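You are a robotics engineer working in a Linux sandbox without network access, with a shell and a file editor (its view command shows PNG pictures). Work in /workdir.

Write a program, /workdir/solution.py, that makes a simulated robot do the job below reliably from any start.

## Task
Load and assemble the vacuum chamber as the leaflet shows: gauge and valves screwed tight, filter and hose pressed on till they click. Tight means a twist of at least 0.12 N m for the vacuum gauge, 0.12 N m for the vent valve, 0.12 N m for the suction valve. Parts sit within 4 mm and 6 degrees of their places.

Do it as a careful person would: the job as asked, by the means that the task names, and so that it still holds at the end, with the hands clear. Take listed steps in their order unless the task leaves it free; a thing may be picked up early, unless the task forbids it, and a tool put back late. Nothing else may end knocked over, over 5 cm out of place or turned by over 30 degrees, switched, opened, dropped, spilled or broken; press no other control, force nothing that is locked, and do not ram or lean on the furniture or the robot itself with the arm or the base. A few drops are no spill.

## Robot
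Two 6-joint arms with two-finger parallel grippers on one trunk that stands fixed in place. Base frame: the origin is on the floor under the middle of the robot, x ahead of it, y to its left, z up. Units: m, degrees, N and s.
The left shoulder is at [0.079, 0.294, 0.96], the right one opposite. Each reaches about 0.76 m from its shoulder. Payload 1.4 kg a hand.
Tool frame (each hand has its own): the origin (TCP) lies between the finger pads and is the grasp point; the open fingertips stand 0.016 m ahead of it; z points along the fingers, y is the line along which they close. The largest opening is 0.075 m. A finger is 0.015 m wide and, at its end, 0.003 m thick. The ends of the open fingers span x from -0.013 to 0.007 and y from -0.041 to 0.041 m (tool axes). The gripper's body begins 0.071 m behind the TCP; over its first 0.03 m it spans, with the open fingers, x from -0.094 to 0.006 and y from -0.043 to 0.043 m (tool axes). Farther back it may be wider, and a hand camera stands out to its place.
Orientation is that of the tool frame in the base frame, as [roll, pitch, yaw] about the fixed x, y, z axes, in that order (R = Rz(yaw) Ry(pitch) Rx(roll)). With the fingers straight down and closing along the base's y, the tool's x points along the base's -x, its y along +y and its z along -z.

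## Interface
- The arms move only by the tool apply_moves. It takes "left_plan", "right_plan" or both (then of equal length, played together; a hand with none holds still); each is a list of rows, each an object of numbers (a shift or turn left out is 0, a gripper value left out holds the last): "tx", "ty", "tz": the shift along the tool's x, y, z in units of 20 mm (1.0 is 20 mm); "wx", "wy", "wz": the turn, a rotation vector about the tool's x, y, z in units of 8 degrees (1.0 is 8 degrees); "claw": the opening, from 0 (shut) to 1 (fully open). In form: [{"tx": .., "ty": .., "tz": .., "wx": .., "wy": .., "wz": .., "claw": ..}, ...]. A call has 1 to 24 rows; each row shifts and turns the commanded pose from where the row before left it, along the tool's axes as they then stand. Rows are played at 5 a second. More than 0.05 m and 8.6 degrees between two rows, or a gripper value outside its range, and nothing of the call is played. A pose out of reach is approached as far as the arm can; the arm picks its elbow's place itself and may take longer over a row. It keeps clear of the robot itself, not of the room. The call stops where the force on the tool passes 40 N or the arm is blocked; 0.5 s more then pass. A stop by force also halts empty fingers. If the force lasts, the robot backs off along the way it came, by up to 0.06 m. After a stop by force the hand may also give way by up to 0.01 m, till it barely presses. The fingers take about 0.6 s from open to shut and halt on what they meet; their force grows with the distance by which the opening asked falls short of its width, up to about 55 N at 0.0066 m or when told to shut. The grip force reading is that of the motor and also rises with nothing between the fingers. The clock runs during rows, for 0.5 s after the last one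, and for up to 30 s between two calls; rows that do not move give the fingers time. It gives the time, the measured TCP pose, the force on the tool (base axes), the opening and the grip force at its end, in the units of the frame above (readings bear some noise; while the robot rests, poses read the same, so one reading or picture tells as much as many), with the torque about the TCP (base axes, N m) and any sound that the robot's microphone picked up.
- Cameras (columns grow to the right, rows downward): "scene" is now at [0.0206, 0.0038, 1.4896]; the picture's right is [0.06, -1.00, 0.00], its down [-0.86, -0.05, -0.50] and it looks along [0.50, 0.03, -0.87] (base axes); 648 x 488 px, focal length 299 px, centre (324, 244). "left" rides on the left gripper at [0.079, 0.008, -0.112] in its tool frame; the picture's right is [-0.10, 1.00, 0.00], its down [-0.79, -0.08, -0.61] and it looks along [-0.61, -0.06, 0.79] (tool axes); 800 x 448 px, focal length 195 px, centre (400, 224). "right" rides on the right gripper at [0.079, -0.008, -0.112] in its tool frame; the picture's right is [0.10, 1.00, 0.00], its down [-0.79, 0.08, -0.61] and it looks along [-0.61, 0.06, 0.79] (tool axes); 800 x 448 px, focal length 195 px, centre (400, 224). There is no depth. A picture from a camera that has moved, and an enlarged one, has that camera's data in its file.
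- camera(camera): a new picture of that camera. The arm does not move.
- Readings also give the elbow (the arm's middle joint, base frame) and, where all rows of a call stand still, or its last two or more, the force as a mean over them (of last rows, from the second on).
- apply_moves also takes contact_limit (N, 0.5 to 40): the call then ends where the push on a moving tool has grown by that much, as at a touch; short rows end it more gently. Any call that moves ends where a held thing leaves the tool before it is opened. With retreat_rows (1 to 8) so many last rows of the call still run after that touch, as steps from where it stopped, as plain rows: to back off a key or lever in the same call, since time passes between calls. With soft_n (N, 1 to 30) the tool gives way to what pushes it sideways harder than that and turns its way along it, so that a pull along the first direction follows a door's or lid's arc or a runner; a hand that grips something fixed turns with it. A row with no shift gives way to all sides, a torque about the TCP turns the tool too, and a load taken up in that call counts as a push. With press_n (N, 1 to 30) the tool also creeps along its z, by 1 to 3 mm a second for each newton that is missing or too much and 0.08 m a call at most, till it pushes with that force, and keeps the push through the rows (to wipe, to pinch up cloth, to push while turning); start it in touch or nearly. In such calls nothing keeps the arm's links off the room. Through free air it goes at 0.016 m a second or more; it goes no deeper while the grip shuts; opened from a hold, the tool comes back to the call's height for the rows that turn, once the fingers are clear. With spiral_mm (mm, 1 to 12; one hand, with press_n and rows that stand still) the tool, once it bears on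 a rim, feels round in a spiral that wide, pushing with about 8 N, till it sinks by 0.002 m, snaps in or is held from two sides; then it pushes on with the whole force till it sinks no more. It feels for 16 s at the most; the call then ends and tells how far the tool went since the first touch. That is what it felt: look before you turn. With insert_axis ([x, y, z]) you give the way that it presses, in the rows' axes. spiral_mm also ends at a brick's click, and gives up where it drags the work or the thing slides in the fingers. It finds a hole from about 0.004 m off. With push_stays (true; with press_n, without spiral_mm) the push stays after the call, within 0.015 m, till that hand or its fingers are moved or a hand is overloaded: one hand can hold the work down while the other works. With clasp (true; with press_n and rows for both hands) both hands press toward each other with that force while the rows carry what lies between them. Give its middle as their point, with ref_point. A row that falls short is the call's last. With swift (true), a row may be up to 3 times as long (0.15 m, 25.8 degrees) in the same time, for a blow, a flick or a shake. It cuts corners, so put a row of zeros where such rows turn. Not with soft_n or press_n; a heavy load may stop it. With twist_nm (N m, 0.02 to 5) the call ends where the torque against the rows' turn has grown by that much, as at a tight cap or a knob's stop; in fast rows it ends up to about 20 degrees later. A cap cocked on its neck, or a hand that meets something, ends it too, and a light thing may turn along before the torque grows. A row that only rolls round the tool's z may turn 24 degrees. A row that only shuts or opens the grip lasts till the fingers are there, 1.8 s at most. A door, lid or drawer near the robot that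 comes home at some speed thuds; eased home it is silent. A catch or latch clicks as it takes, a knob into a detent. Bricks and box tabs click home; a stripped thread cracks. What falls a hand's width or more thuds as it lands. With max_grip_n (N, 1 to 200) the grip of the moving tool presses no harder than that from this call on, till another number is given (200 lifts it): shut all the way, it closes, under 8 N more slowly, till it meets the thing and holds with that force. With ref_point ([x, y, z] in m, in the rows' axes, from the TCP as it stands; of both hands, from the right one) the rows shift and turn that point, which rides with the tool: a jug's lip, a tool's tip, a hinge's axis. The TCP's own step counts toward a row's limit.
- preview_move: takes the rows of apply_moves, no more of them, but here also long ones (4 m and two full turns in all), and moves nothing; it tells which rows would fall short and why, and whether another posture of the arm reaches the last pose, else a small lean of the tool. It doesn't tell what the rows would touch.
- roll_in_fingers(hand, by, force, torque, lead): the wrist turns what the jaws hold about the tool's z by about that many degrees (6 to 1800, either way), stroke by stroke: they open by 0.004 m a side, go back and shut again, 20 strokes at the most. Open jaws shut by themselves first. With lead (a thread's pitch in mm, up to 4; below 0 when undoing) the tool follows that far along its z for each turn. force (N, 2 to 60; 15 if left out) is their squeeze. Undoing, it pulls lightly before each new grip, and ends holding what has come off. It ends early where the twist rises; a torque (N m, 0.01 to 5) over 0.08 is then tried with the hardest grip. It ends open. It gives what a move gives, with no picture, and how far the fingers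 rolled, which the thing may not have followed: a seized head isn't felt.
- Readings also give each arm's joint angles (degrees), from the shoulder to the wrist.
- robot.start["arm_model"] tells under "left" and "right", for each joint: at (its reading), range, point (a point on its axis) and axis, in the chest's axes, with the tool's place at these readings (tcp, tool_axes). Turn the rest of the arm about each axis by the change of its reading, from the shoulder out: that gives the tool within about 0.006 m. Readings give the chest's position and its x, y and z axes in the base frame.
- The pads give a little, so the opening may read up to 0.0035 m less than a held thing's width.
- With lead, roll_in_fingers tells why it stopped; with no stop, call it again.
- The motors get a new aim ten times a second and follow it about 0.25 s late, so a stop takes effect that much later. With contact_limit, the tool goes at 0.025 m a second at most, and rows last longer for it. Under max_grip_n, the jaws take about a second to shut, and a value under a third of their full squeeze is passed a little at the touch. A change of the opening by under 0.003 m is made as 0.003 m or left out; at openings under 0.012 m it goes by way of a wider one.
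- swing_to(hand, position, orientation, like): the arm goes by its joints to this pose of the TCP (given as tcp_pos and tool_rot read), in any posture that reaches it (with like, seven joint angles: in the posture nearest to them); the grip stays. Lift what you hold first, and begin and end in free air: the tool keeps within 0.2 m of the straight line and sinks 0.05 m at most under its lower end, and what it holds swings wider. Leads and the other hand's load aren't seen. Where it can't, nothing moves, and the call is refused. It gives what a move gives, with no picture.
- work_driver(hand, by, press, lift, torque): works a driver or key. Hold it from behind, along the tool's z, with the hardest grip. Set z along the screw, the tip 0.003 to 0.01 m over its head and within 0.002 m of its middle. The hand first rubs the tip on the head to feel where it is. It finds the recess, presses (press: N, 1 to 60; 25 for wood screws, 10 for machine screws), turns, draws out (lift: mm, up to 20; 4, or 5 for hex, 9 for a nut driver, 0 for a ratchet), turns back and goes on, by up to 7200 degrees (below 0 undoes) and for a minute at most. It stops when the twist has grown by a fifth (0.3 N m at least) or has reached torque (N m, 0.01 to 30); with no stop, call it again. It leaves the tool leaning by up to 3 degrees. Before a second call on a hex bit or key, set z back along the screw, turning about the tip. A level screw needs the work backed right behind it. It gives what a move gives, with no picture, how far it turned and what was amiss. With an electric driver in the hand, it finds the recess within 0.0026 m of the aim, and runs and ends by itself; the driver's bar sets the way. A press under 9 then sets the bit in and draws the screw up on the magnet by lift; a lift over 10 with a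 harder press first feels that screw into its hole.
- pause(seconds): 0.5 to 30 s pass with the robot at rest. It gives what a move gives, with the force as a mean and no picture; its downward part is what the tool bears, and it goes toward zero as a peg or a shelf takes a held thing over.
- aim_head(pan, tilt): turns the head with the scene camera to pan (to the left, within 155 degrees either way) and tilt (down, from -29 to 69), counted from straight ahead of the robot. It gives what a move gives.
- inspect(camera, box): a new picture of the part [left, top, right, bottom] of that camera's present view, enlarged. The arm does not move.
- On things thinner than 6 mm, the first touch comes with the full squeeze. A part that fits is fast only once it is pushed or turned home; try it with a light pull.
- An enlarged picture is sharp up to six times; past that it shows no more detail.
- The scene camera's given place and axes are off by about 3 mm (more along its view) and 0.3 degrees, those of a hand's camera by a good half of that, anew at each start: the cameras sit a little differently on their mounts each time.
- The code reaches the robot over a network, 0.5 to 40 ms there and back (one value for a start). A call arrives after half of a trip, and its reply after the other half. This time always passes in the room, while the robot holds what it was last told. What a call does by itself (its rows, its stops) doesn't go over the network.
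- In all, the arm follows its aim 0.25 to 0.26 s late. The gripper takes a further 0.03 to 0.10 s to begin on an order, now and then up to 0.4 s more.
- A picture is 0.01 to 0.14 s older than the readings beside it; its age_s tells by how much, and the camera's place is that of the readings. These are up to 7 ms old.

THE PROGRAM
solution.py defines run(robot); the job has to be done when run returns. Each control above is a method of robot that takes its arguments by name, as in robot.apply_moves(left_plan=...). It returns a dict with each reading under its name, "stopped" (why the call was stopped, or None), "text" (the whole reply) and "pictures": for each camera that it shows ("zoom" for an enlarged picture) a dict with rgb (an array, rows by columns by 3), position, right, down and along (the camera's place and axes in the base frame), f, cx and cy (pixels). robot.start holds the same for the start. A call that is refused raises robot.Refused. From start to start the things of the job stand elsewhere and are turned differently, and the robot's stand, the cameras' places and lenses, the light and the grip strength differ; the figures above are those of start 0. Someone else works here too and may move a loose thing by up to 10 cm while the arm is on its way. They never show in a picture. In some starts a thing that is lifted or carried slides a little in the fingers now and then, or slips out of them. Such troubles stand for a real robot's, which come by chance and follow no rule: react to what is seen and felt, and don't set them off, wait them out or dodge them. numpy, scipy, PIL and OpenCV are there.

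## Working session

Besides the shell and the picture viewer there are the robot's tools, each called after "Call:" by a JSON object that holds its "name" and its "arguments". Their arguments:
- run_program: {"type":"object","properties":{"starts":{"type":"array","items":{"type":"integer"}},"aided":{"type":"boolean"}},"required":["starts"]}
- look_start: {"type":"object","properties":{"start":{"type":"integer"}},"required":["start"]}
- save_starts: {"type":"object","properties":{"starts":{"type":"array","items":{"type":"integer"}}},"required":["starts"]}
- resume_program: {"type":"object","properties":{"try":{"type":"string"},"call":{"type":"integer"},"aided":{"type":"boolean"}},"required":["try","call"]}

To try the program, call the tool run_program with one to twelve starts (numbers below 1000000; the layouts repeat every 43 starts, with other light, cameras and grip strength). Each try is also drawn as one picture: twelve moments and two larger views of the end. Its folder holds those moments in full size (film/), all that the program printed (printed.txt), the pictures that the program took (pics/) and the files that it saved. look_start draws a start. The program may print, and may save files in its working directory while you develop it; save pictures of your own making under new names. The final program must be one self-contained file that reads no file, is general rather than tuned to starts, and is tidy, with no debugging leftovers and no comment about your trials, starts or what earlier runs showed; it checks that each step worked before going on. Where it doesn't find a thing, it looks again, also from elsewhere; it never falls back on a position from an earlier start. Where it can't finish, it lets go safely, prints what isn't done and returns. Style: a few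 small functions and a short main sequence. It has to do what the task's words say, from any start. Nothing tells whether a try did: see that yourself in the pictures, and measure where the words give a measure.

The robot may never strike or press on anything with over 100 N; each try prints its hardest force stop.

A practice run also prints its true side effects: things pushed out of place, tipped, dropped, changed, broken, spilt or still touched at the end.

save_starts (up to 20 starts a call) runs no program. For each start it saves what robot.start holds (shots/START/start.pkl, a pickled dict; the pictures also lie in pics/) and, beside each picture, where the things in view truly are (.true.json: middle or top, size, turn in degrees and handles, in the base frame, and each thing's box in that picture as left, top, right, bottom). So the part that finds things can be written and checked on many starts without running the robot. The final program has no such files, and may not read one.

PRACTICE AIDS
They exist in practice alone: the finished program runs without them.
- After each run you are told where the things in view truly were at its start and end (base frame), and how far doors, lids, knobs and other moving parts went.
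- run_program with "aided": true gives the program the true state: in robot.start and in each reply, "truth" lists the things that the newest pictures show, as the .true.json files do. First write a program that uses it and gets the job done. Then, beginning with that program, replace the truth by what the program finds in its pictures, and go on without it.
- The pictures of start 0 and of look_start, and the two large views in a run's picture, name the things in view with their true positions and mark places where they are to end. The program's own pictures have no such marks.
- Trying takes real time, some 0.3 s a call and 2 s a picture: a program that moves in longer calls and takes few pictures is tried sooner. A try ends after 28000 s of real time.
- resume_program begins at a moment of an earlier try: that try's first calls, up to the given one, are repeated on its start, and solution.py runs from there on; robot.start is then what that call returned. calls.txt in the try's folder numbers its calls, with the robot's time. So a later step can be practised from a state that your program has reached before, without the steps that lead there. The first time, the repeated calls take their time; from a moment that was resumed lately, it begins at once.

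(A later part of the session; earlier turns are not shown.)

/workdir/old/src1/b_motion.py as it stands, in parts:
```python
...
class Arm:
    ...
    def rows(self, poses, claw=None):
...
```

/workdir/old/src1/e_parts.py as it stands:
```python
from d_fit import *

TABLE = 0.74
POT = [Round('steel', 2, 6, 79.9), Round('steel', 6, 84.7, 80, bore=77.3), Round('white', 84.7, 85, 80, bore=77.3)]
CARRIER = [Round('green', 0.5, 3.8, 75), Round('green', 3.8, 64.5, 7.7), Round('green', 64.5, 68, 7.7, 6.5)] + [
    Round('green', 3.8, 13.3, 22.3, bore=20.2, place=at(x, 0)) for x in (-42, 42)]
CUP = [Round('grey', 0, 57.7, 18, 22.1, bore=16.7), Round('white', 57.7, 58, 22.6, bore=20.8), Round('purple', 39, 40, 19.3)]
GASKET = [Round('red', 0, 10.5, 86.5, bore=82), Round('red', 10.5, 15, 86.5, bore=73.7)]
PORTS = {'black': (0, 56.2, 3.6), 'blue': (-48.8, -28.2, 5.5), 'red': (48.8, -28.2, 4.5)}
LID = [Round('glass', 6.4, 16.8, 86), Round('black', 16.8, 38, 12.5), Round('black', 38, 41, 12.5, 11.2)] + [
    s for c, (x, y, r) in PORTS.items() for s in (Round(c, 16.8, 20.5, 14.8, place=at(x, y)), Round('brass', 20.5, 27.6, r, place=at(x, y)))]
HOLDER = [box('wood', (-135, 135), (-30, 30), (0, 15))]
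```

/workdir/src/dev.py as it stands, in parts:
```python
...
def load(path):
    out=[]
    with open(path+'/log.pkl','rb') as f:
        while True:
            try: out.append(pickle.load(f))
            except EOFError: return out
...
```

```bash
cd /workdir; cat > cl.py <<'EOF'
import sys; sys.path.insert(0,'/workdir/src')
from dev import *
L=load(sys.argv[1]); a=int(sys.argv[2]) if len(sys.argv)>2 else 0; b=int(sys.argv[3]) if len(sys.argv)>3 else 9999
for e in L:
    if not a<=e['n']<=b or e['call'] in('inspect','camera','start'): continue
    A=e['args']; r=e['reply']; h=A.get('hand') or ('left' if 'left_plan' in A else 'right'); rows=A.get(h+'_plan',[])
    o={k:(np.round(v,2).tolist() if isinstance(v,list) else v) for k,v in A.items() if 'plan' not in k and k!='hand'}
    print(e['n'],e['call'][:5],h[0],len(rows),'claw %.2f'%rows[-1]['claw'] if rows and 'claw' in rows[-1] else '',o or '','t',r['time_s'],r[h+'_tcp_pos'],'w',r[h+'_width'],'g',r[h+'_grip_force'],'F',r[h+'_wrist_force'],'Mz',r[h+'_moment'][2],r['stopped'] or '',
      *[l for l in r['text'].split('\n') if not l.startswith(('left_','right_','time_s','chest','head','left joints','right joints')) and l!=r['stopped']])
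EOF
cat runs/011_start4/out.txt | grep -v '^ *\(File\|try\|~\|\^\)' | cut -c1-200 | head -70; python cl.py runs/011_start4 36
```

```text
[0] > travel left
[1] > travel right
[2] > survey
[6]    fit f006_001_pot.jpg [0.54] [([-3.1, -0.1, -2.6], 0.4)]
[7]    fit f007_002_carrier.jpg [0.67] [([-3.1, -0.2, -2.2], 0.4)]
[8]    fit f008_003_first_cup.jpg [0.75] [([-4.7, -2.9, 0.4], 0.2)]
[9]    fit f009_004_second_cup.jpg [0.65] [([-2.4, 0.1, 1.9], 0.3)]
[10]    fit f010_005_gasket.jpg [0.77] [([-6.1, -1.0, 0.5], 0.4)]
[11]    fit f011_006_lid.jpg [0.65] [([-0.2, 0.0, -2.0], 0.8)]
[12]    fit f012_007_holder.jpg [0.73] [([-0.3, 0.4, -2.0], 1.0)]
[13]    fit f013_008_suction_valve.jpg [0.75] [([1.4, 0.4, -0.2], 2.0)]
[13]    fit f013_009_suction_valve.jpg [0.74] [([0.4, -0.2, -0.4], 0.2)]
[14]    fit f014_010_vent_valve.jpg [0.7] [([-1.5, 1.5, 1.5], 7.0)]
[14]    fit f014_011_vent_valve.jpg [0.7] [([-0.2, 0.1, 0.4], 0.9)]
[15]    fit f015_012_gauge.jpg [0.81] [([-0.5, -0.6, 0.6], 2.3)]
[15]    fit f015_013_gauge.jpg [0.82] [([-0.6, 0.5, 0.7], 2.6)]
[16]    fit f016_014_filter.jpg [0.82] [([0.1, -1.0, -0.1], 5.6)]
[16]    fit f016_015_filter.jpg [0.82] [([0.1, -0.1, -0.2], 0.4)]
[17]    fit f017_016_coupler.jpg [0.73] [([0.2, 0.3, 0.6], 1.6)]
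[17]    fit f017_017_coupler.jpg [0.73] [([-0.2, -0.3, 0.3], 0.8)]
[17] < survey cpu 3.6
[18] TRUTH pot ([0.382, 0.069, 0.782], -90.0, 0) est [0.3791 0.0682 0.7841] -90 0
[18] TRUTH carrier ([0.328, 0.263, 0.774], -79.0, 0) est [0.3241 0.2626 0.7747] -79 0
[18] TRUTH first cup ([0.277, 0.427, 0.769], -133.0, 0) est [0.2721 0.426  0.7691] -133 0
[18] TRUTH second cup ([0.254, 0.037, 0.769], 107.0, 0) est [0.2524 0.0365 0.7691] 107 0
[18] TRUTH gasket ([0.524, 0.311, 0.747], -89.0, 0) est [0.5194 0.3113 0.7481] -89 0
[18] TRUTH lid ([0.362, -0.164, 0.76], -93.0, 0) est [ 0.3619 -0.1655  0.7642] -92 0
[18] TRUTH suction valve ([0.598, -0.14, 0.75], 50.0, 91) est [ 0.5994 -0.1404  0.7489] 54 92
[18] TRUTH vent valve ([0.586, -0.044, 0.75], -18.0, 91) est [ 0.5863 -0.0428  0.7495] -10 95
[18] TRUTH gauge ([0.56, -0.333, 0.764], 44.0, 0) est [ 0.5613 -0.3336  0.7675] 15 1
[18] TRUTH filter ([0.584, -0.205, 0.749], 95.0, 93) est [ 0.5852 -0.205   0.7493] 6 91
[18] TRUTH coupler ([0.405, 0.435, 0.763], -90.0, 0) est [0.4024 0.4346 0.7626] 0 1
[18] TRUTH holder ([0.507, -0.174, 0.752], -88.0, 0) est [ 0.5078 -0.1751  0.7479] -87 0
[18] > calibrate left
[18] > travel left
[20]    fit f020_018_pot.jpg [0.4, 0.76, 0.0, 0.71, 0.82, 0.64, 0.58] [([-8.0, 2.3, 2.8], 1.8)]
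[20] > travel left
[22]    fit f022_019_pot.jpg [0.52, 0.73, 0.0, 0.62, 0.0, 0.67, 0.81] [([-0.0, 2.7, 1.2], 1.1)]
[22] > travel left
[24]    fit f024_020_pot.jpg [0.64, 0.0, 0.0, 0.0, 0.87, 0.62, 0.62] [([-2.6, -2.3, 2.9], 0.4)]
[24] > travel left
[26]    fit f026_021_pot.jpg [0.8, 0.76, 0.66, 0.0, 0.85, 0.0, 0.67] [([-1.8, 2.8, 1.6], 0.5)]
[26] > travel left
[27] left [-0.77 -0.93 -1.01  0.   -2.55  2.  ] [ 0.3 -0.4  4.7] [0.45 0.15 0.07] [ 0.6 -1.6 -3.9]
[27] > calibrate right
[27] > travel right
[29]    fit f029_022_pot.jpg [0.47, 0.73, 0.44, 0.54, 0.75, 0.74, 0.71] [([1.2, 0.6, 6.3], 1.5)]
[29] > travel right
[31]    fit f031_023_pot.jpg [0.4, 0.0, 0.0, 0.52, 0.86, 0.73, 0.72] [([0.1, -3.1, 0.3], 0.3)]
[31] > travel right
[33]    fit f033_024_pot.jpg [0.47, 0.74, 0.45, 0.75, 0.76, 0.0, 0.69] [([0.5, 0.8, -1.2], 0.4)]
[33] > travel right
[35]    fit f035_025_pot.jpg [0.36, 0.0, 0.0, 0.0, 0.0, 0.75, 0.51] [([-1.9, 1.0, 2.1], 0.3)]
[35] > travel right
[36] right [ 0.33 -0.03  0.15  0.95 -0.14 -4.27] [ 4.  -0.3  4.3] [0.13 0.15 0.04] [ 0.8 -0.5 -2.6]
[36] > seat carrier
[36] > take carrier
[36] > grasps carrier
[36] > best_move
[36] > travel left
[39]    fit f039_026_carrier.jpg [0.68] [([0.0, -0.0, 0.0], 0.2)]
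[39] > grasps carrier
[39] > best_move
[39] > travel left
[41]    fit f041_027_carrier.jpg [0.68] [([0.0, -0.0, 0.1], 0.2)]
[41] > grasps carrier
[41] > best_move
[45] > line_up left
[45] > travel left
[46]   TROUBLE in travel the left arm was stopped: stopped in row 5 (left hand): the held thing left the tool; the commanded pose is now the measured one
36 apply r 13   t 45.6 [0.1852, -0.5671, 0.9972] w 0.0751 g 0.1 F [0.9, -1.4, -0.4] Mz -0.03 
37 apply l 24 claw 0.53  t 51.3 [0.3352, 0.2615, 0.8867] w 0.0389 g 0.1 F [-1.3, -0.2, 1.4] Mz 0.01 
38 apply l 2 claw 0.53  t 52.2 [0.3219, 0.2649, 0.8352] w 0.0389 g 0.0 F [1.6, -1.1, 2.0] Mz -0.02 
40 apply l 2 claw 0.53  t 53.3 [0.323, 0.2643, 0.8309] w 0.0389 g 0.1 F [-0.2, 1.0, 0.1] Mz -0.03 
42 apply l 12   t 56.4 [0.3243, 0.2661, 0.83] w 0.0389 g 0.1 F [-0.2, 0.4, -0.1] Mz 0.02 
43 apply l 4 claw 0.53  t 57.7 [0.327, 0.2658, 0.7965] w 0.0389 g 0.0 F [-0.2, 0.1, 0.7] Mz 0.01 
44 apply l 2 claw 0.00 {'max_grip_n': 30} t 59.8 [0.3262, 0.2655, 0.7958] w 0.0152 g 26.3 F [0.1, -1.4, 2.1] Mz 0.0 
45 apply l 4   t 61.1 [0.3244, 0.2658, 0.832] w 0.0152 g 26.7 F [-0.1, -0.1, -2.0] Mz 0.0 
46 apply l 10   t 63.2 [0.3538, 0.2199, 0.9241] w 0.0 g 20.7 F [0.0, -1.2, 0.6] Mz 0.0 stopped in row 5 (left hand): the held thing left the tool; the commanded pose is now the measured one
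```

```bash
cd /workdir && ls -la . src runs && wc -l src/*.py hooks.py x1.py && cat src/a_base.py src/c_shapes.py
```

```text
.:
total 164
drwxr-xr-x  9 agent agent  4096 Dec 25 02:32 .
drwxr-xr-x 22 root  root   4096 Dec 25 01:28 ..
-rw-r--r--  1 agent agent   282 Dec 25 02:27 build.py
-rw-r--r--  1 agent agent   923 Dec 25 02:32 cl.py
-rw-r--r--  1 agent agent 49842 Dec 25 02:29 core.py
-rw-r--r--  1 agent agent  2498 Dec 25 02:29 hooks.py
-rw-r--r--  1 agent agent   651 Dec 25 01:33 mont.py
drwxr-xr-x  3 agent agent  4096 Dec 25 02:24 old
drwxr-xr-x  2 agent agent  4096 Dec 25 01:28 pics
drwxr-xr-x 14 agent agent  4096 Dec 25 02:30 runs
drwxr-xr-x 34 agent agent  4096 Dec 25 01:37 shots
-rw-r--r--  1 agent agent 53639 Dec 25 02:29 solution.py
drwxr-xr-x  3 agent agent  4096 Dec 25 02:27 src
drwxr-xr-x  3 agent agent  4096 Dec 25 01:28 start0
drwxr-xr-x  2 agent agent  4096 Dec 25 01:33 v
-rw-r--r--  1 agent agent  1295 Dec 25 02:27 x1.py

runs:
total 56
drwxr-xr-x 14 agent agent 4096 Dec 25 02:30 .
drwxr-xr-x  9 agent agent 4096 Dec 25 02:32 ..
drwxr-xr-x  4 agent agent 4096 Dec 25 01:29 001_start0
drwxr-xr-x  3 agent agent 4096 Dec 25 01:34 003_start6
drwxr-xr-x  4 agent agent 4096 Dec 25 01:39 005_start0
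drwxr-xr-x  4 agent agent 4096 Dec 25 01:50 006_start0
drwxr-xr-x  4 agent agent 4096 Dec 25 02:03 006_start23
drwxr-xr-x  4 agent agent 4096 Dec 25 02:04 006_start4
drwxr-xr-x  4 agent agent 4096 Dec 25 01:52 007_start4
drwxr-xr-x  4 agent agent 4096 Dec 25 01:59 008_start29
drwxr-xr-x  4 agent agent 4096 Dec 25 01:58 008_start4
drwxr-xr-x  4 agent agent 4096 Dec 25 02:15 009_start0
drwxr-xr-x  4 agent agent 4096 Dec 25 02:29 010_start4
drwxr-xr-x  4 agent agent 4096 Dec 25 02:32 011_start4

src:
total 80
drwxr-xr-x 3 agent agent 4096 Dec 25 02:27 .
drwxr-xr-x 9 agent agent 4096 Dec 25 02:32 ..
drwxr-xr-x 2 agent agent 4096 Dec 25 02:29 __pycache__
-rw-r--r-- 1 agent agent 5013 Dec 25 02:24 a_base.py
-rw-r--r-- 1 agent agent 6957 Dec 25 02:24 c_shapes.py
-rw-r--r-- 1 agent agent 7909 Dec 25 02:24 d_fit.py
-rw-r--r-- 1 agent agent 2392 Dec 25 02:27 dev.py
-rw-r--r-- 1 agent agent 3789 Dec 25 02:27 e_parts.py
-rw-r--r-- 1 agent agent 6311 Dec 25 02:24 f_arm.py
-rw-r--r-- 1 agent agent 8358 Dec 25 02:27 g_plan.py
-rw-r--r-- 1 agent agent 7141 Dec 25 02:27 h_find.py
-rw-r--r-- 1 agent agent 4350 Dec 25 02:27 i_job.py
  161 src/a_base.py
  157 src/c_shapes.py
  150 src/d_fit.py
   51 src/dev.py
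   58 src/e_parts.py
  126 src/f_arm.py
  168 src/g_plan.py
  137 src/h_find.py
   91 src/i_job.py
   43 hooks.py
   16 x1.py
 1158 total
"""Loads and assembles the vacuum chamber as its leaflet shows."""
from functools import lru_cache
from itertools import product

import cv2
import numpy as np
from scipy import ndimage
from scipy.optimize import least_squares
from scipy.spatial import ConvexHull
from scipy.spatial.transform import Rotation

UP = np.array([0.0, 0.0, 1.0])
SIDE = {'left': 1.0, 'right': -1.0}


class Trouble(Exception):
    """A step did not work."""


# ---------------------------------------------------------------- geometry

def unit(v):
    v = np.asarray(v, float)
    return v / (np.linalg.norm(v, axis=-1, keepdims=True) + 1e-12)


def length(v):
    return float(np.linalg.norm(v))


def flat(v):
    return np.array([v[0], v[1], 0.0])


def heading(degrees):
    return np.array([np.cos(np.radians(degrees)), np.sin(np.radians(degrees)), 0.0])


def bearing(v):
    return float(np.degrees(np.arctan2(v[1], v[0])))


def wrap(degrees, period=360.0):
    return (degrees + period / 2) % period - period / 2


def angle(a, b):
    return float(np.degrees(np.arccos(np.clip(unit(a) @ unit(b), -1, 1))))


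def rot(vector):
    return cv2.Rodrigues(np.array(vector, float))[0]


def turn(axis, degrees):
    return rot(unit(axis) * np.radians(degrees))


def rotvec(R):
    return Rotation.from_matrix(R).as_rotvec()


def align(a, b):
    """The shortest turn that takes direction a to direction b."""
    axis = np.cross(unit(a), unit(b))
    return turn(axis if length(axis) > 1e-9 else np.cross(a, [0.6, 0.8, 0.1]), angle(a, b))


def frame(R=None, p=(0, 0, 0)):
    T = np.eye(4)
    T[:3, :3] = np.eye(3) if R is None else R
    T[:3, 3] = p
    return T


def inv(T):
    return frame(T[:3, :3].T, -T[:3, :3].T @ T[:3, 3])


def carry(T, points):
    return np.asarray(points) @ T[:3, :3].T + T[:3, 3]


def shifted(T, by):
    return frame(T[:3, :3], T[:3, 3] + by)


def spun(T, degrees):
    """The pose T turned about its own z."""
    return T @ frame(turn(UP, degrees))


def at(x, y, z=0.0):
    return frame(p=np.array([x, y, z]) / 1000)


def blend(A, B, t):
    return frame(A[:3, :3] @ rot(t * rotvec(A[:3, :3].T @ B[:3, :3])), A[:3, 3] + t * (B[:3, 3] - A[:3, 3]))


def gap(A, B):
    """Distance (m) and angle (degrees) between two poses."""
    return length(A[:3, 3] - B[:3, 3]), np.degrees(length(rotvec(A[:3, :3].T @ B[:3, :3])))


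def tool_down(p, yaw=0.0, pitch=0.0):
    """Fingers down; at yaw 0 the hand camera is toward the robot, and pitch lowers it."""
    return frame(turn(UP, yaw) @ turn([0, 1, 0], 180 - pitch), p)


# ---------------------------------------------------------------- kinematics

JOINT_AXES = np.array([[0, 0, 1], [0, 1, 0], [0, 1, 0], [0, 1, 0], [-1, 0, 0], [0, 0, -1]], float)
JOINT_POINTS = np.array([[0, 0, -0.0409], [0.02, 0, 0], [0.02, 0, 0.264], [0.265, 0, 0.324],
                         [0.265, 0, 0.25], [0.265, 0, 0.2147]])
JOINT_ZERO = np.array([0, 0, 90, 90, 90, 0.0])
JOINT_RANGE = np.array([[-148, 148], [-88, 118], [2, 175], [-88, 88], [2, 178], [-118, 118.0]])
WRIST_IN_TOOL = np.array([-0.044, 0.0, -0.1663])


def shoulder(hand):
    return np.array([0.06, 0.3 * SIDE[hand], 0.96])


def mirrored(hand, q):
    """Joint angles as the right arm counts them."""
    return np.array([-q[0], q[1], q[2], q[3], 180 - q[4], -q[5]]) if hand == 'left' else np.array(q, float)


def chain(hand, q):
    """Tool pose, joint points and joint axes at the angles q (counted as for the right arm)."""
    T, points, axes = frame(p=shoulder(hand)), [], []
    for axis, point, value in zip(JOINT_AXES, JOINT_POINTS, q - JOINT_ZERO):
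        points.append(carry(T, point))
        axes.append(T[:3, :3] @ axis)
        R = turn(axis, value)
        T = T @ frame(R, point - R @ point)
    return T @ tool_down([0.221, 0, 0.0837]), np.array(points), np.array(axes)


def solve_arm(hand, T):
    """Joint angles for a tool pose, or None if it is too far."""
    wrist = carry(T, WRIST_IN_TOOL) - shoulder(hand)
    swing = bearing(wrist)
    R = turn(UP, -swing) @ T[:3, :3]
    z = R[:, 2]
    pitch = np.arctan2(-z[0], -z[2])
    side = -np.degrees(np.arcsin(np.clip(z[1], -1, 1)))
    rest = (turn([0, 1, 0], np.degrees(pitch)) @ turn([-1, 0, 0], side)).T @ R @ turn([0, 1, 0], 180)
    x, h = np.hypot(*wrist[:2]) - 0.02 + 0.074 * np.sin(pitch), wrist[2] + 0.074 * np.cos(pitch)
    upper, fore, reach = 0.264, np.hypot(0.245, 0.06), np.hypot(x, h)
    if not abs(upper - fore) + 0.01 < reach < upper + fore - 0.002:
        return None
    lift = np.degrees(np.arctan2(x, h) - np.arccos((upper ** 2 + reach ** 2 - fore ** 2) / (2 * upper * reach)))
    elbow = np.degrees(np.arccos((reach ** 2 - upper ** 2 - fore ** 2) / (2 * upper * fore)) + np.arctan2(0.06, 0.245))
    return np.array([swing, lift, elbow, np.degrees(pitch) - lift - elbow + 180, 90 + side, -bearing(rest[:, 0])])


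def joint_room(q):
    """Degrees that the tightest joint has left."""
    return -99.0 if q is None else float(np.minimum(q - JOINT_RANGE[:, 0], JOINT_RANGE[:, 1] - q).min())
# ---------------------------------------------------------------- shapes

# Log brightness, red against green and yellow against blue, each compared with the grey bench: mean and spread.
COLOURS = {
    'grey': ((0, 0, 0), None),
    'black': ((-0.7, 0, 0), (0.3, 0.12, 0.15)),
    'white': ((0.7, 0, 0), (0.3, 0.12, 0.15)),
    'glass': ((0.3, -0.1, -0.08), (0.25, 0.06, 0.08)),
    'brass': ((0, 0.3, 1.0), (0.8, 0.2, 0.35)),
    'tan': ((0.1, 0.35, 0.6), (0.4, 0.13, 0.2)),
    'wood': ((0.5, 0.2, 0.45), (0.3, 0.1, 0.15)),
    'red': ((0, 1.25, 0.45), (0.7, 0.45, 0.3)),
    'blue': ((0, -0.55, -0.95), (0.7, 0.3, 0.45)),
    'green': ((0, -1.1, 0.2), (0.6, 0.4, 0.3)),
    'purple': ((0, 0.5, -0.7), (0.7, 0.25, 0.3)),
}


def ring_points(radius, z, n, phase=0.0):
    a = np.radians(phase) + np.arange(n) * 2 * np.pi / n
    return np.c_[radius * np.cos(a), radius * np.sin(a), np.full(n, z)]


def planes(corners):
    return np.unique(ConvexHull(corners).equations.round(7), axis=0).astype(np.float32)


def segment(a, b, spacing):
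    n = max(1, int(length(b - a) / spacing))
    return np.c_[a + np.outer((np.arange(n) + 0.5) / n, b - a), np.tile(unit(b - a), (n, 1))]


class Solid:
    """A convex piece of one colour, with its corners in metres."""

    def __init__(self, colour, corners):
        self.colour, self.corners = colour, np.array(corners, float)
        self.planes, self.bore = planes(self.corners), None

    def edges(self, eye, spacing):
        """Points on the edges and the edges' directions."""
        on = np.abs(self.corners @ self.planes[:, :3].T + self.planes[:, 3]) < 1e-5
        pairs = zip(*np.nonzero(np.triu(on.astype(int) @ on.T >= 2, 1)))
        return [segment(self.corners[i], self.corners[j], spacing) for i, j in pairs]

    def distance(self, points):
        outside = (points @ self.planes[:, :3].T + self.planes[:, 3]).max(1)
        return outside if self.bore is None else np.maximum(outside, -(points @ self.bore[:, :3].T + self.bore[:, 3]).max(1))

    def skin(self, spacing):
        """Points all over the surface."""
        points = []
        for corners in self.corners[ConvexHull(self.corners).simplices]:
            n = int(np.ptp(corners, axis=0).max() / spacing) + 1
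            points.append(np.array([(i, j, n - i - j) for i in range(n + 1) for j in range(n + 1 - i)]) @ corners / n)
        points = np.vstack([self.corners, *points])
        first = np.unique((points / spacing).round(), axis=0, return_index=True)[1]
        return points[np.union1d(first, np.arange(len(self.corners)))]


class Round(Solid):
    """A cylinder, cone or tube along z; measures in millimetres."""

    def __init__(self, colour, z0, z1, r0, r1=None, bore=0.0, place=np.eye(4)):
        self.ends = np.array([[z0, r0], [z1, r1 or r0]]) / 1000
        self.place, self.wall, n = place, (r0 - bore) / 1000, 48 if r0 > 50 else 20
        hull = lambda less: carry(place, np.vstack([ring_points((r - less) * (1 + 3.3 / n ** 2), z, n) for z, r in self.ends]))
        super().__init__(colour, hull(0))
        if bore:
            self.bore = planes(hull(self.wall))
            self.bore = self.bore[np.abs(self.bore[:, :3] @ place[:3, 2]) < 0.99]

    def edges(self, eye, spacing):
        found = []
        for z, r in [*self.ends, *(self.ends - [0, self.wall] if self.bore is not None else [])]:
            n = max(12, int(2 * np.pi * r / spacing))
            found.append(np.c_[ring_points(r, z, n), ring_points(1, 0, n, 90)])
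        (z0, r0), (z1, r1) = self.ends
        eye = carry(inv(self.place), eye)
        cosine = (r0 + (r1 - r0) * (eye[2] - z0) / (z1 - z0)) / (np.hypot(*eye[:2]) + 1e-9)
        for side in (-1, 1) if abs(cosine) < 1 else ():
            out = heading(bearing(eye) + side * np.degrees(np.arccos(cosine)))
            found.append(segment(out * r0 + UP * z0, out * r1 + UP * z1, spacing))
        return [np.c_[carry(self.place, e[:, :3]), e[:, 3:] @ self.place[:3, :3].T] for e in found]


def box(colour, x, y, z):
    return Solid(colour, np.array(list(product(x, y, z))) / 1000)


def hexagon(colour, z0, z1, flats, phase=0.0):
    return Solid(colour, np.vstack([ring_points(flats / 3 ** 0.5, z, 6, phase) for z in (z0, z1)]) / 1000)


def span(faces, eye, rays, shrink):
    """Where rays enter and leave a convex piece, and through which faces."""
    toward = rays @ faces[:, :3].T
    t = -(faces[:, :3] @ eye + faces[:, 3] + np.float32(shrink)) / np.where(toward == 0, np.float32(1e-12), toward)
    enter, leave = np.where(toward < 0, t, -9), np.where(toward >= 0, t, 9)
    return enter.max(1), leave.min(1), enter.argmax(1), leave.argmin(1)


def spread(tilt=0.0, yaw=0.0, sideways=0.0, height=0.0):
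    """Uncertainty of a pose, from degrees and millimetres."""
    return np.r_[np.radians([tilt, tilt, yaw]), np.array([sideways, sideways, height]) / 1000]


class Body:
    """Something with a pose: a thing made of solids, or a camera."""

    def __init__(self, T, solids=()):
        self.T, self.solids, self.pivot = T, solids, np.zeros(3)
        if solids:
            self.corners = np.vstack([s.corners for s in solids])
            self.pivot = (self.corners.min(0) + self.corners.max(0)) / 2
            self.radius = np.linalg.norm(self.corners - self.pivot, axis=1).max()

    @property
    def p(self):
        return self.T[:3, 3]

    @property
    def axis(self):
        return self.T[:3, 2]

    @property
    def middle(self):
        return carry(self.T, self.pivot)

    @property
    def hull(self):
        return carry(self.T, self.corners)

    def nudge(self, twist):
        R, middle = rot(twist[:3]), self.middle
        self.T = frame(R, middle + twist[3:] - R @ middle) @ self.T

    def distance(self, points):
        local = carry(inv(self.T), points)
        return np.min([solid.distance(local) for solid in self.solids], axis=0)

    def hit(self, eye, rays, shrink=0.0):
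        """Distance, colour and surface normal of what each ray from the eye meets first."""
        eye, rays = np.float32(carry(inv(self.T), eye)), np.float32(rays @ self.T[:3, :3])
        depth, colour, normal = np.full(len(rays), 9.0), np.zeros((len(rays), 3)), np.zeros((len(rays), 3))
        if not (np.linalg.norm(np.cross(rays, self.pivot - eye), axis=1) < self.radius + 0.002).any():
            return depth, colour, normal
        for solid in self.solids:
            t, out, face, _ = span(solid.planes, eye, rays, shrink)
            facing = solid.planes[face, :3]
            if solid.bore is not None:
                a, b, _, face = span(solid.bore, eye, rays, -shrink)
                hollow = (a < t) & (t < b)
                t, facing = np.where(hollow, b, t), np.where(hollow[:, None], -solid.bore[face, :3], facing)
            first = (t > 0) & (t < out) & (t < depth)
            depth[first], colour[first], normal[first] = t[first], COLOURS[solid.colour][0], facing[first]
        return depth, colour, normal
```

```bash
cd /workdir && cat src/d_fit.py src/e_parts.py
```

```text
# ---------------------------------------------------------------- pictures, and fitting shapes to them

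class Picture:
    def __init__(self, rgb, f, centre, camera):
        self.rgb, self.f, self.centre, self.camera = np.float32(rgb), f, centre, camera
        self.size, self.half = np.array(rgb.shape[1::-1]), None
        smooth = cv2.GaussianBlur(self.rgb, (0, 0), 0.7)
        r, g, b = cv2.split(smooth)
        level = (r + g + b) / 3 + 4 + 0.1 * float(np.median(g[::8, ::8]))
        self.maps = cv2.merge([np.log(level), (r - g) / level, ((r + g) / 2 - b) / level])

    @classmethod
    def of(cls, data):
        axes = Rotation.from_matrix(np.c_[data['right'], data['down'], data['along']]).as_matrix()
        return cls(data['rgb'], data['f'], np.array([data['cx'], data['cy']]) - 0.5, Body(frame(axes, data['position'])))

    def scale(self, point):
        """Pixels for each metre at this point."""
        return self.f / max(carry(inv(self.camera.T), point)[2], 0.02)

    def reduced(self, point, scale):
        """This picture, halved till it has no more than that scale at the point."""
        if self.scale(point) <= scale or self.size.min() < 60:
            return self
        if self.half is None:
            w, h = self.size // 2
            small = cv2.resize(self.rgb[:2 * h, :2 * w], (w, h), interpolation=cv2.INTER_AREA)
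            self.half = Picture(small, self.f / 2, (self.centre - 0.5) / 2, self.camera)
        self.half.camera = self.camera
        return self.half.reduced(point, scale)

    def project(self, points):
        local = carry(inv(self.camera.T), points)
        return self.centre + self.f * local[..., :2] / np.maximum(local[..., 2:], 1e-3)

    def rays(self, pixels):
        pixels = np.asarray(pixels, float)
        return unit(np.concatenate([(pixels - self.centre) / self.f, np.ones_like(pixels[..., :1])], -1) @ self.camera.T[:3, :3].T)

    def on_level(self, pixels, z):
        rays = self.rays(pixels)
        return self.camera.p + rays * (z - self.camera.p[2]) / np.minimum(rays[..., 2:], -1e-3)

    def inside(self, pixels, border=3):
        return ((pixels > border) & (pixels < self.size - 1 - border)).all(-1)

    def sample(self, pixels):
        return cv2.remap(self.maps, np.float32(pixels), None, cv2.INTER_LINEAR, borderMode=cv2.BORDER_REPLICATE)

    def box_around(self, points):
        """The part of this picture, a sixth of it at least, that shows these points."""
        pixels = np.clip(self.project(points), 0, self.size)
        half = self.size * np.clip((np.ptp(pixels, axis=0) / self.size).max() * 1.25, 1 / 6, 1) / 2
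        middle = np.clip((pixels.min(0) + pixels.max(0)) / 2, half, self.size - half)
        return [int(round(x)) for x in (*(middle - half), *(middle + half))]


class Outline:
    """The edges of a body that a picture should show, and the change of colour across each."""

    def __init__(self, picture, body, blockers=()):
        self.picture, self.body = picture, body
        eye, scale = picture.camera.p, picture.scale(body.middle)
        spacing = max(body.radius / 22, 2.5 / scale)
        self.local = np.vstack([e for solid in body.solids for e in solid.edges(carry(inv(body.T), eye), spacing)])
        self.keep(picture.inside(self.pixels()))
        for other, shrink in [(body, 0.0002 + body.radius / 400)] + [(b, -0.001) for b in blockers if b is not body]:
            sight = self.points() - eye
            self.keep(other.hit(eye, unit(sight), shrink)[0] > np.linalg.norm(sight, axis=1))
        aside = self.normals() * (0.0004 + body.radius / 300) * scale
        (near, behind, a), (far, ahead, b) = [body.hit(eye, picture.rays(self.pixels() + s * aside)) for s in (-1, 1)]
        real = (np.abs(ahead - behind).sum(1) > 0) | ((a * b).sum(1) < 0.8) | (np.abs(near - far) > 0.006)
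        self.keep(real)
        self.contrast = (ahead - behind)[real]
        self.weight = np.where(self.contrast.any(1) | (np.maximum(near, far)[real] > 8), 1.0, 0.5)

    def keep(self, mask):
        self.local = self.local[mask]

    def points(self):
        return carry(self.body.T, self.local[:, :3])

    def pixels(self):
        return self.picture.project(self.points())

    def normals(self):
        along = unit(self.picture.project(carry(self.body.T, self.local[:, :3] + 1e-4 * self.local[:, 3:])) - self.pixels())
        return along[:, ::-1] * [1, -1]

    def response(self, reach):
        """How much each place across each edge, up to reach pixels away, looks like that edge."""
        normals, steps = self.normals(), np.arange(-reach - 1, reach + 2)
        strip = self.pixels()[:, None] + normals[:, None] * steps[:, None]
        along = (normals[:, ::-1] * [1, -1])[:, None]
        colours = sum(self.picture.sample(strip + k * along) for k in (-1.5, 0, 1.5)) / 3
        change = colours[:, 2:] - colours[:, :-2]
        size = np.linalg.norm(change, axis=2)
        wanted = np.maximum((change * unit(self.contrast)[:, None]).sum(2), 0)
        return np.where(self.contrast.any(1)[:, None], 0.2 * size + 0.8 * wanted, 0.7 * size)

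    def offsets(self, reach):
        """Pixels from each edge point to the edge that is seen, and how clear that edge is."""
        response = self.response(reach + 1)
        mid, before, after = response[:, 1:-1], response[:, :-2], response[:, 2:]
        steps = np.arange(-reach, reach + 1)
        clear = mid ** 2 / (mid ** 2 + 0.12 ** 2) * (mid >= before) * (mid > after)
        best = np.arange(len(mid)), (clear * mid ** 0.3 * np.exp(-(steps / reach) ** 2)).argmax(1)
        bend = np.minimum(before[best] + after[best] - 2 * mid[best], -1e-6)
        return steps[best[1]] + np.clip((before[best] - after[best]) / (2 * bend), -0.5, 0.5), clear[best]

    def slopes(self):
        """Pixels across the edge for each metre that its point moves."""
        camera = self.picture.camera
        local, normals = carry(inv(camera.T), self.points()), self.normals()
        slope = np.c_[normals, -(normals * local[:, :2]).sum(1) / local[:, 2]] * self.picture.f / local[:, 2:]
        return slope @ camera.T[:3, :3].T

    def agreement(self):
        """The share of the edges that is seen where it should be."""
        if len(self.local) < 8:
            return 0.0
        offset, clear = self.offsets(3)
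        return float((self.weight * clear * np.exp(-(offset / 1.8) ** 2)).sum() / self.weight.sum())


def agreement(picture, body, blockers=()):
    return Outline(picture.reduced(body.middle, 3500), body, blockers).agreement()


def fit(pictures, bodies, doubts, blockers=(), reaches=(5, 2.5, 1.2, 0.6)):
    """Moves the bodies and cameras named in doubts till the outlines lie on edges, sought within each reach (mm) in turn."""
    doubt = np.concatenate(list(doubts.values()))
    moved = np.zeros(len(doubt))
    for millimetres in reaches:
        outlines = [Outline(p.reduced(b.middle, 6500 / millimetres), b, [*blockers, *bodies]) for p in pictures for b in bodies]
        outlines = [o for o in outlines if len(o.local)]
        for _ in range(4):
            H, g = np.eye(len(doubt)), -moved
            for o in outlines:
                reach = max(2, round(millimetres / 1000 * o.picture.scale(o.body.middle)))
                (offset, clear), slope, points = o.offsets(reach), o.slopes(), o.points()
                J = np.hstack([np.c_[np.cross(points - b.middle, slope), slope] * ((b is o.body) - (b is o.picture.camera))
                               for b in doubts]) * doubt
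                w = o.weight * clear / (1 + (2.5 * offset / reach) ** 2) ** 2 / (0.4 * reach) ** 2 * min(1, 60 / len(offset))
                H, g = H + J.T @ (J * w[:, None]), g + J.T @ (w * offset)
            step = np.linalg.solve(H, g)
            moved += step
            for b, twist in zip(doubts, (step * doubt).reshape(-1, 6)):
                b.nudge(twist)
    return outlines
# ---------------------------------------------------------------- the parts (measures in millimetres, z up from the foot)

TABLE = 0.74
PORTS = {'black': (0, 56.2, 3.6), 'blue': (-48.8, -28.2, 5.5), 'red': (48.8, -28.2, 4.5)}
SIDEWAYS = frame(turn([0, 1, 0], 90))
LEVEL = (-15, 0, 15, 30)
ANY_PITCH = range(-180, 180, 10)


class Part(Body):
    """A part of the kit. Each hold is (distance from the axis, height, width); pitches are the hand's leans against the axis."""

    def __init__(self, name, solids, holds=(), pitches=ANY_PITCH, squeeze=45, rests=(0,), spins=(0,), spare=None):
        super().__init__(None, solids)
        self.name, self.holds, self.pitches, self.squeeze, self.rests = name, holds, pitches, squeeze, rests
        self.skin = np.vstack([solid.skin(0.015) for solid in solids])
        self.spins, self.spare, self.base = spins, spare, None

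    def pinched(self, pose, width):
        """Whether fingers at this pose in the part's frame would shut on a piece that has to be spared."""
        return self.spare is not None and self.spare.distance(carry(pose, gripper(round(width))[1])).min() < 0.002


def valve(name, colour):
    solids = [hexagon('brass', 0, 10.5, 20), Round(colour, 11, 15.3, 10.3), hexagon('brass', 15.8, 41.3, 21.1, 30),
              Round('grey', 41.3, 53.8, 3.6), Round(colour, 13, 39, 2, place=at(12.3, 0))]
    return Part(name, solids, [(0, 30, 24)], rests=(91, 0, 65, 115), spins=range(0, 360, 15))


def cup(name):
    solids = [Round('grey', 0, 57.7, 18, 22.1, bore=16.7), Round('white', 57.7, 58, 22.6, bore=20.8), Round('purple', 39, 40, 19.3)]
    return Part(name, solids, [(0, 50, 43)], LEVEL, squeeze=10)


def kit():
    pot = [Round('grey', 2, 6, 79.9), Round('grey', 6, 84.7, 80, bore=77.3), Round('white', 84.7, 85, 80, bore=77.3)]
    carrier = [Round('green', 0.5, 3.8, 75), Round('green', 3.8, 64.5, 7.7), Round('green', 64.5, 68, 7.7, 6.5)]
    carrier += [Round('green', 3.8, 13.3, 22.3, bore=20.2, place=at(x, 0)) for x in (-42, 42)]
    gasket = [Round('red', 0, 10.5, 86.5, bore=82), Round('red', 10.5, 15, 86.5, bore=73.7)]
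    lid = [Round('glass', 6.4, 16.8, 86), Round('black', 16.8, 38, 12.5), Round('black', 38, 41, 12.5, 11.2)]
    for colour, (x, y, stud) in PORTS.items():
        lid += [Round(colour, 16.8, 20.5, 14.8, place=at(x, y)), Round('brass', 20.5, 27.6, stud, place=at(x, y))]
    gauge = [hexagon('brass', 0, 13, 20.2), Round('brass', 13, 30, 6), Round('black', 30, 46.1, 24),
             Round('black', 46.1, 47.7, 24, 22.4), Round('white', 47.7, 48, 22.3)]
    air_filter = [Round('black', 0, 13, 8.8, bore=3.8), Round('tan', 13, 29.5, 8.8), Round('tan', 29.5, 34, 8.8, 6)]
    coupler = [Round('grey', 0, 13.5, 10.9, bore=4.4), Round('blue', 13.5, 30, 10.9), Round('blue', 30, 33, 10.9, 9),
               Round('brass', 10, 16, 3.8, place=at(0, 0, 22.2) @ SIDEWAYS)]
    return [Part('pot', pot, [(78.6, 72, 3)], LEVEL),
            Part('carrier', carrier, [(0, 57, 15.4)], LEVEL, squeeze=30, spins=range(0, 180, 6)),
            cup('first cup'), cup('second cup'),
            Part('gasket', gasket, [(80, 10, 13)], LEVEL, squeeze=25),
            Part('lid', lid, [(0, 29, 25)], LEVEL, squeeze=55, spins=range(0, 360, 6)),
            valve('suction valve', 'blue'), valve('vent valve', 'red'),
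            Part('gauge', gauge, [(0, 38, 48)], rests=(0, 68, 180, 153), spins=range(0, 60, 15)),
            Part('filter', air_filter, [(0, 20, 17.6), (0, 15, 17.6)], rests=(90, 0)),
            Part('coupler', coupler, [(0, z, 21.8) for z in (5, 10, 22)], rests=(90, 0), spins=range(0, 360, 15),
                 spare=Round('blue', 10, 45, 4.5, place=at(0, 0, 22.2) @ SIDEWAYS)),
            Part('holder', [box('wood', (-135, 135), (-30, 30), (0, 15))], spins=range(0, 180, 3))]
```

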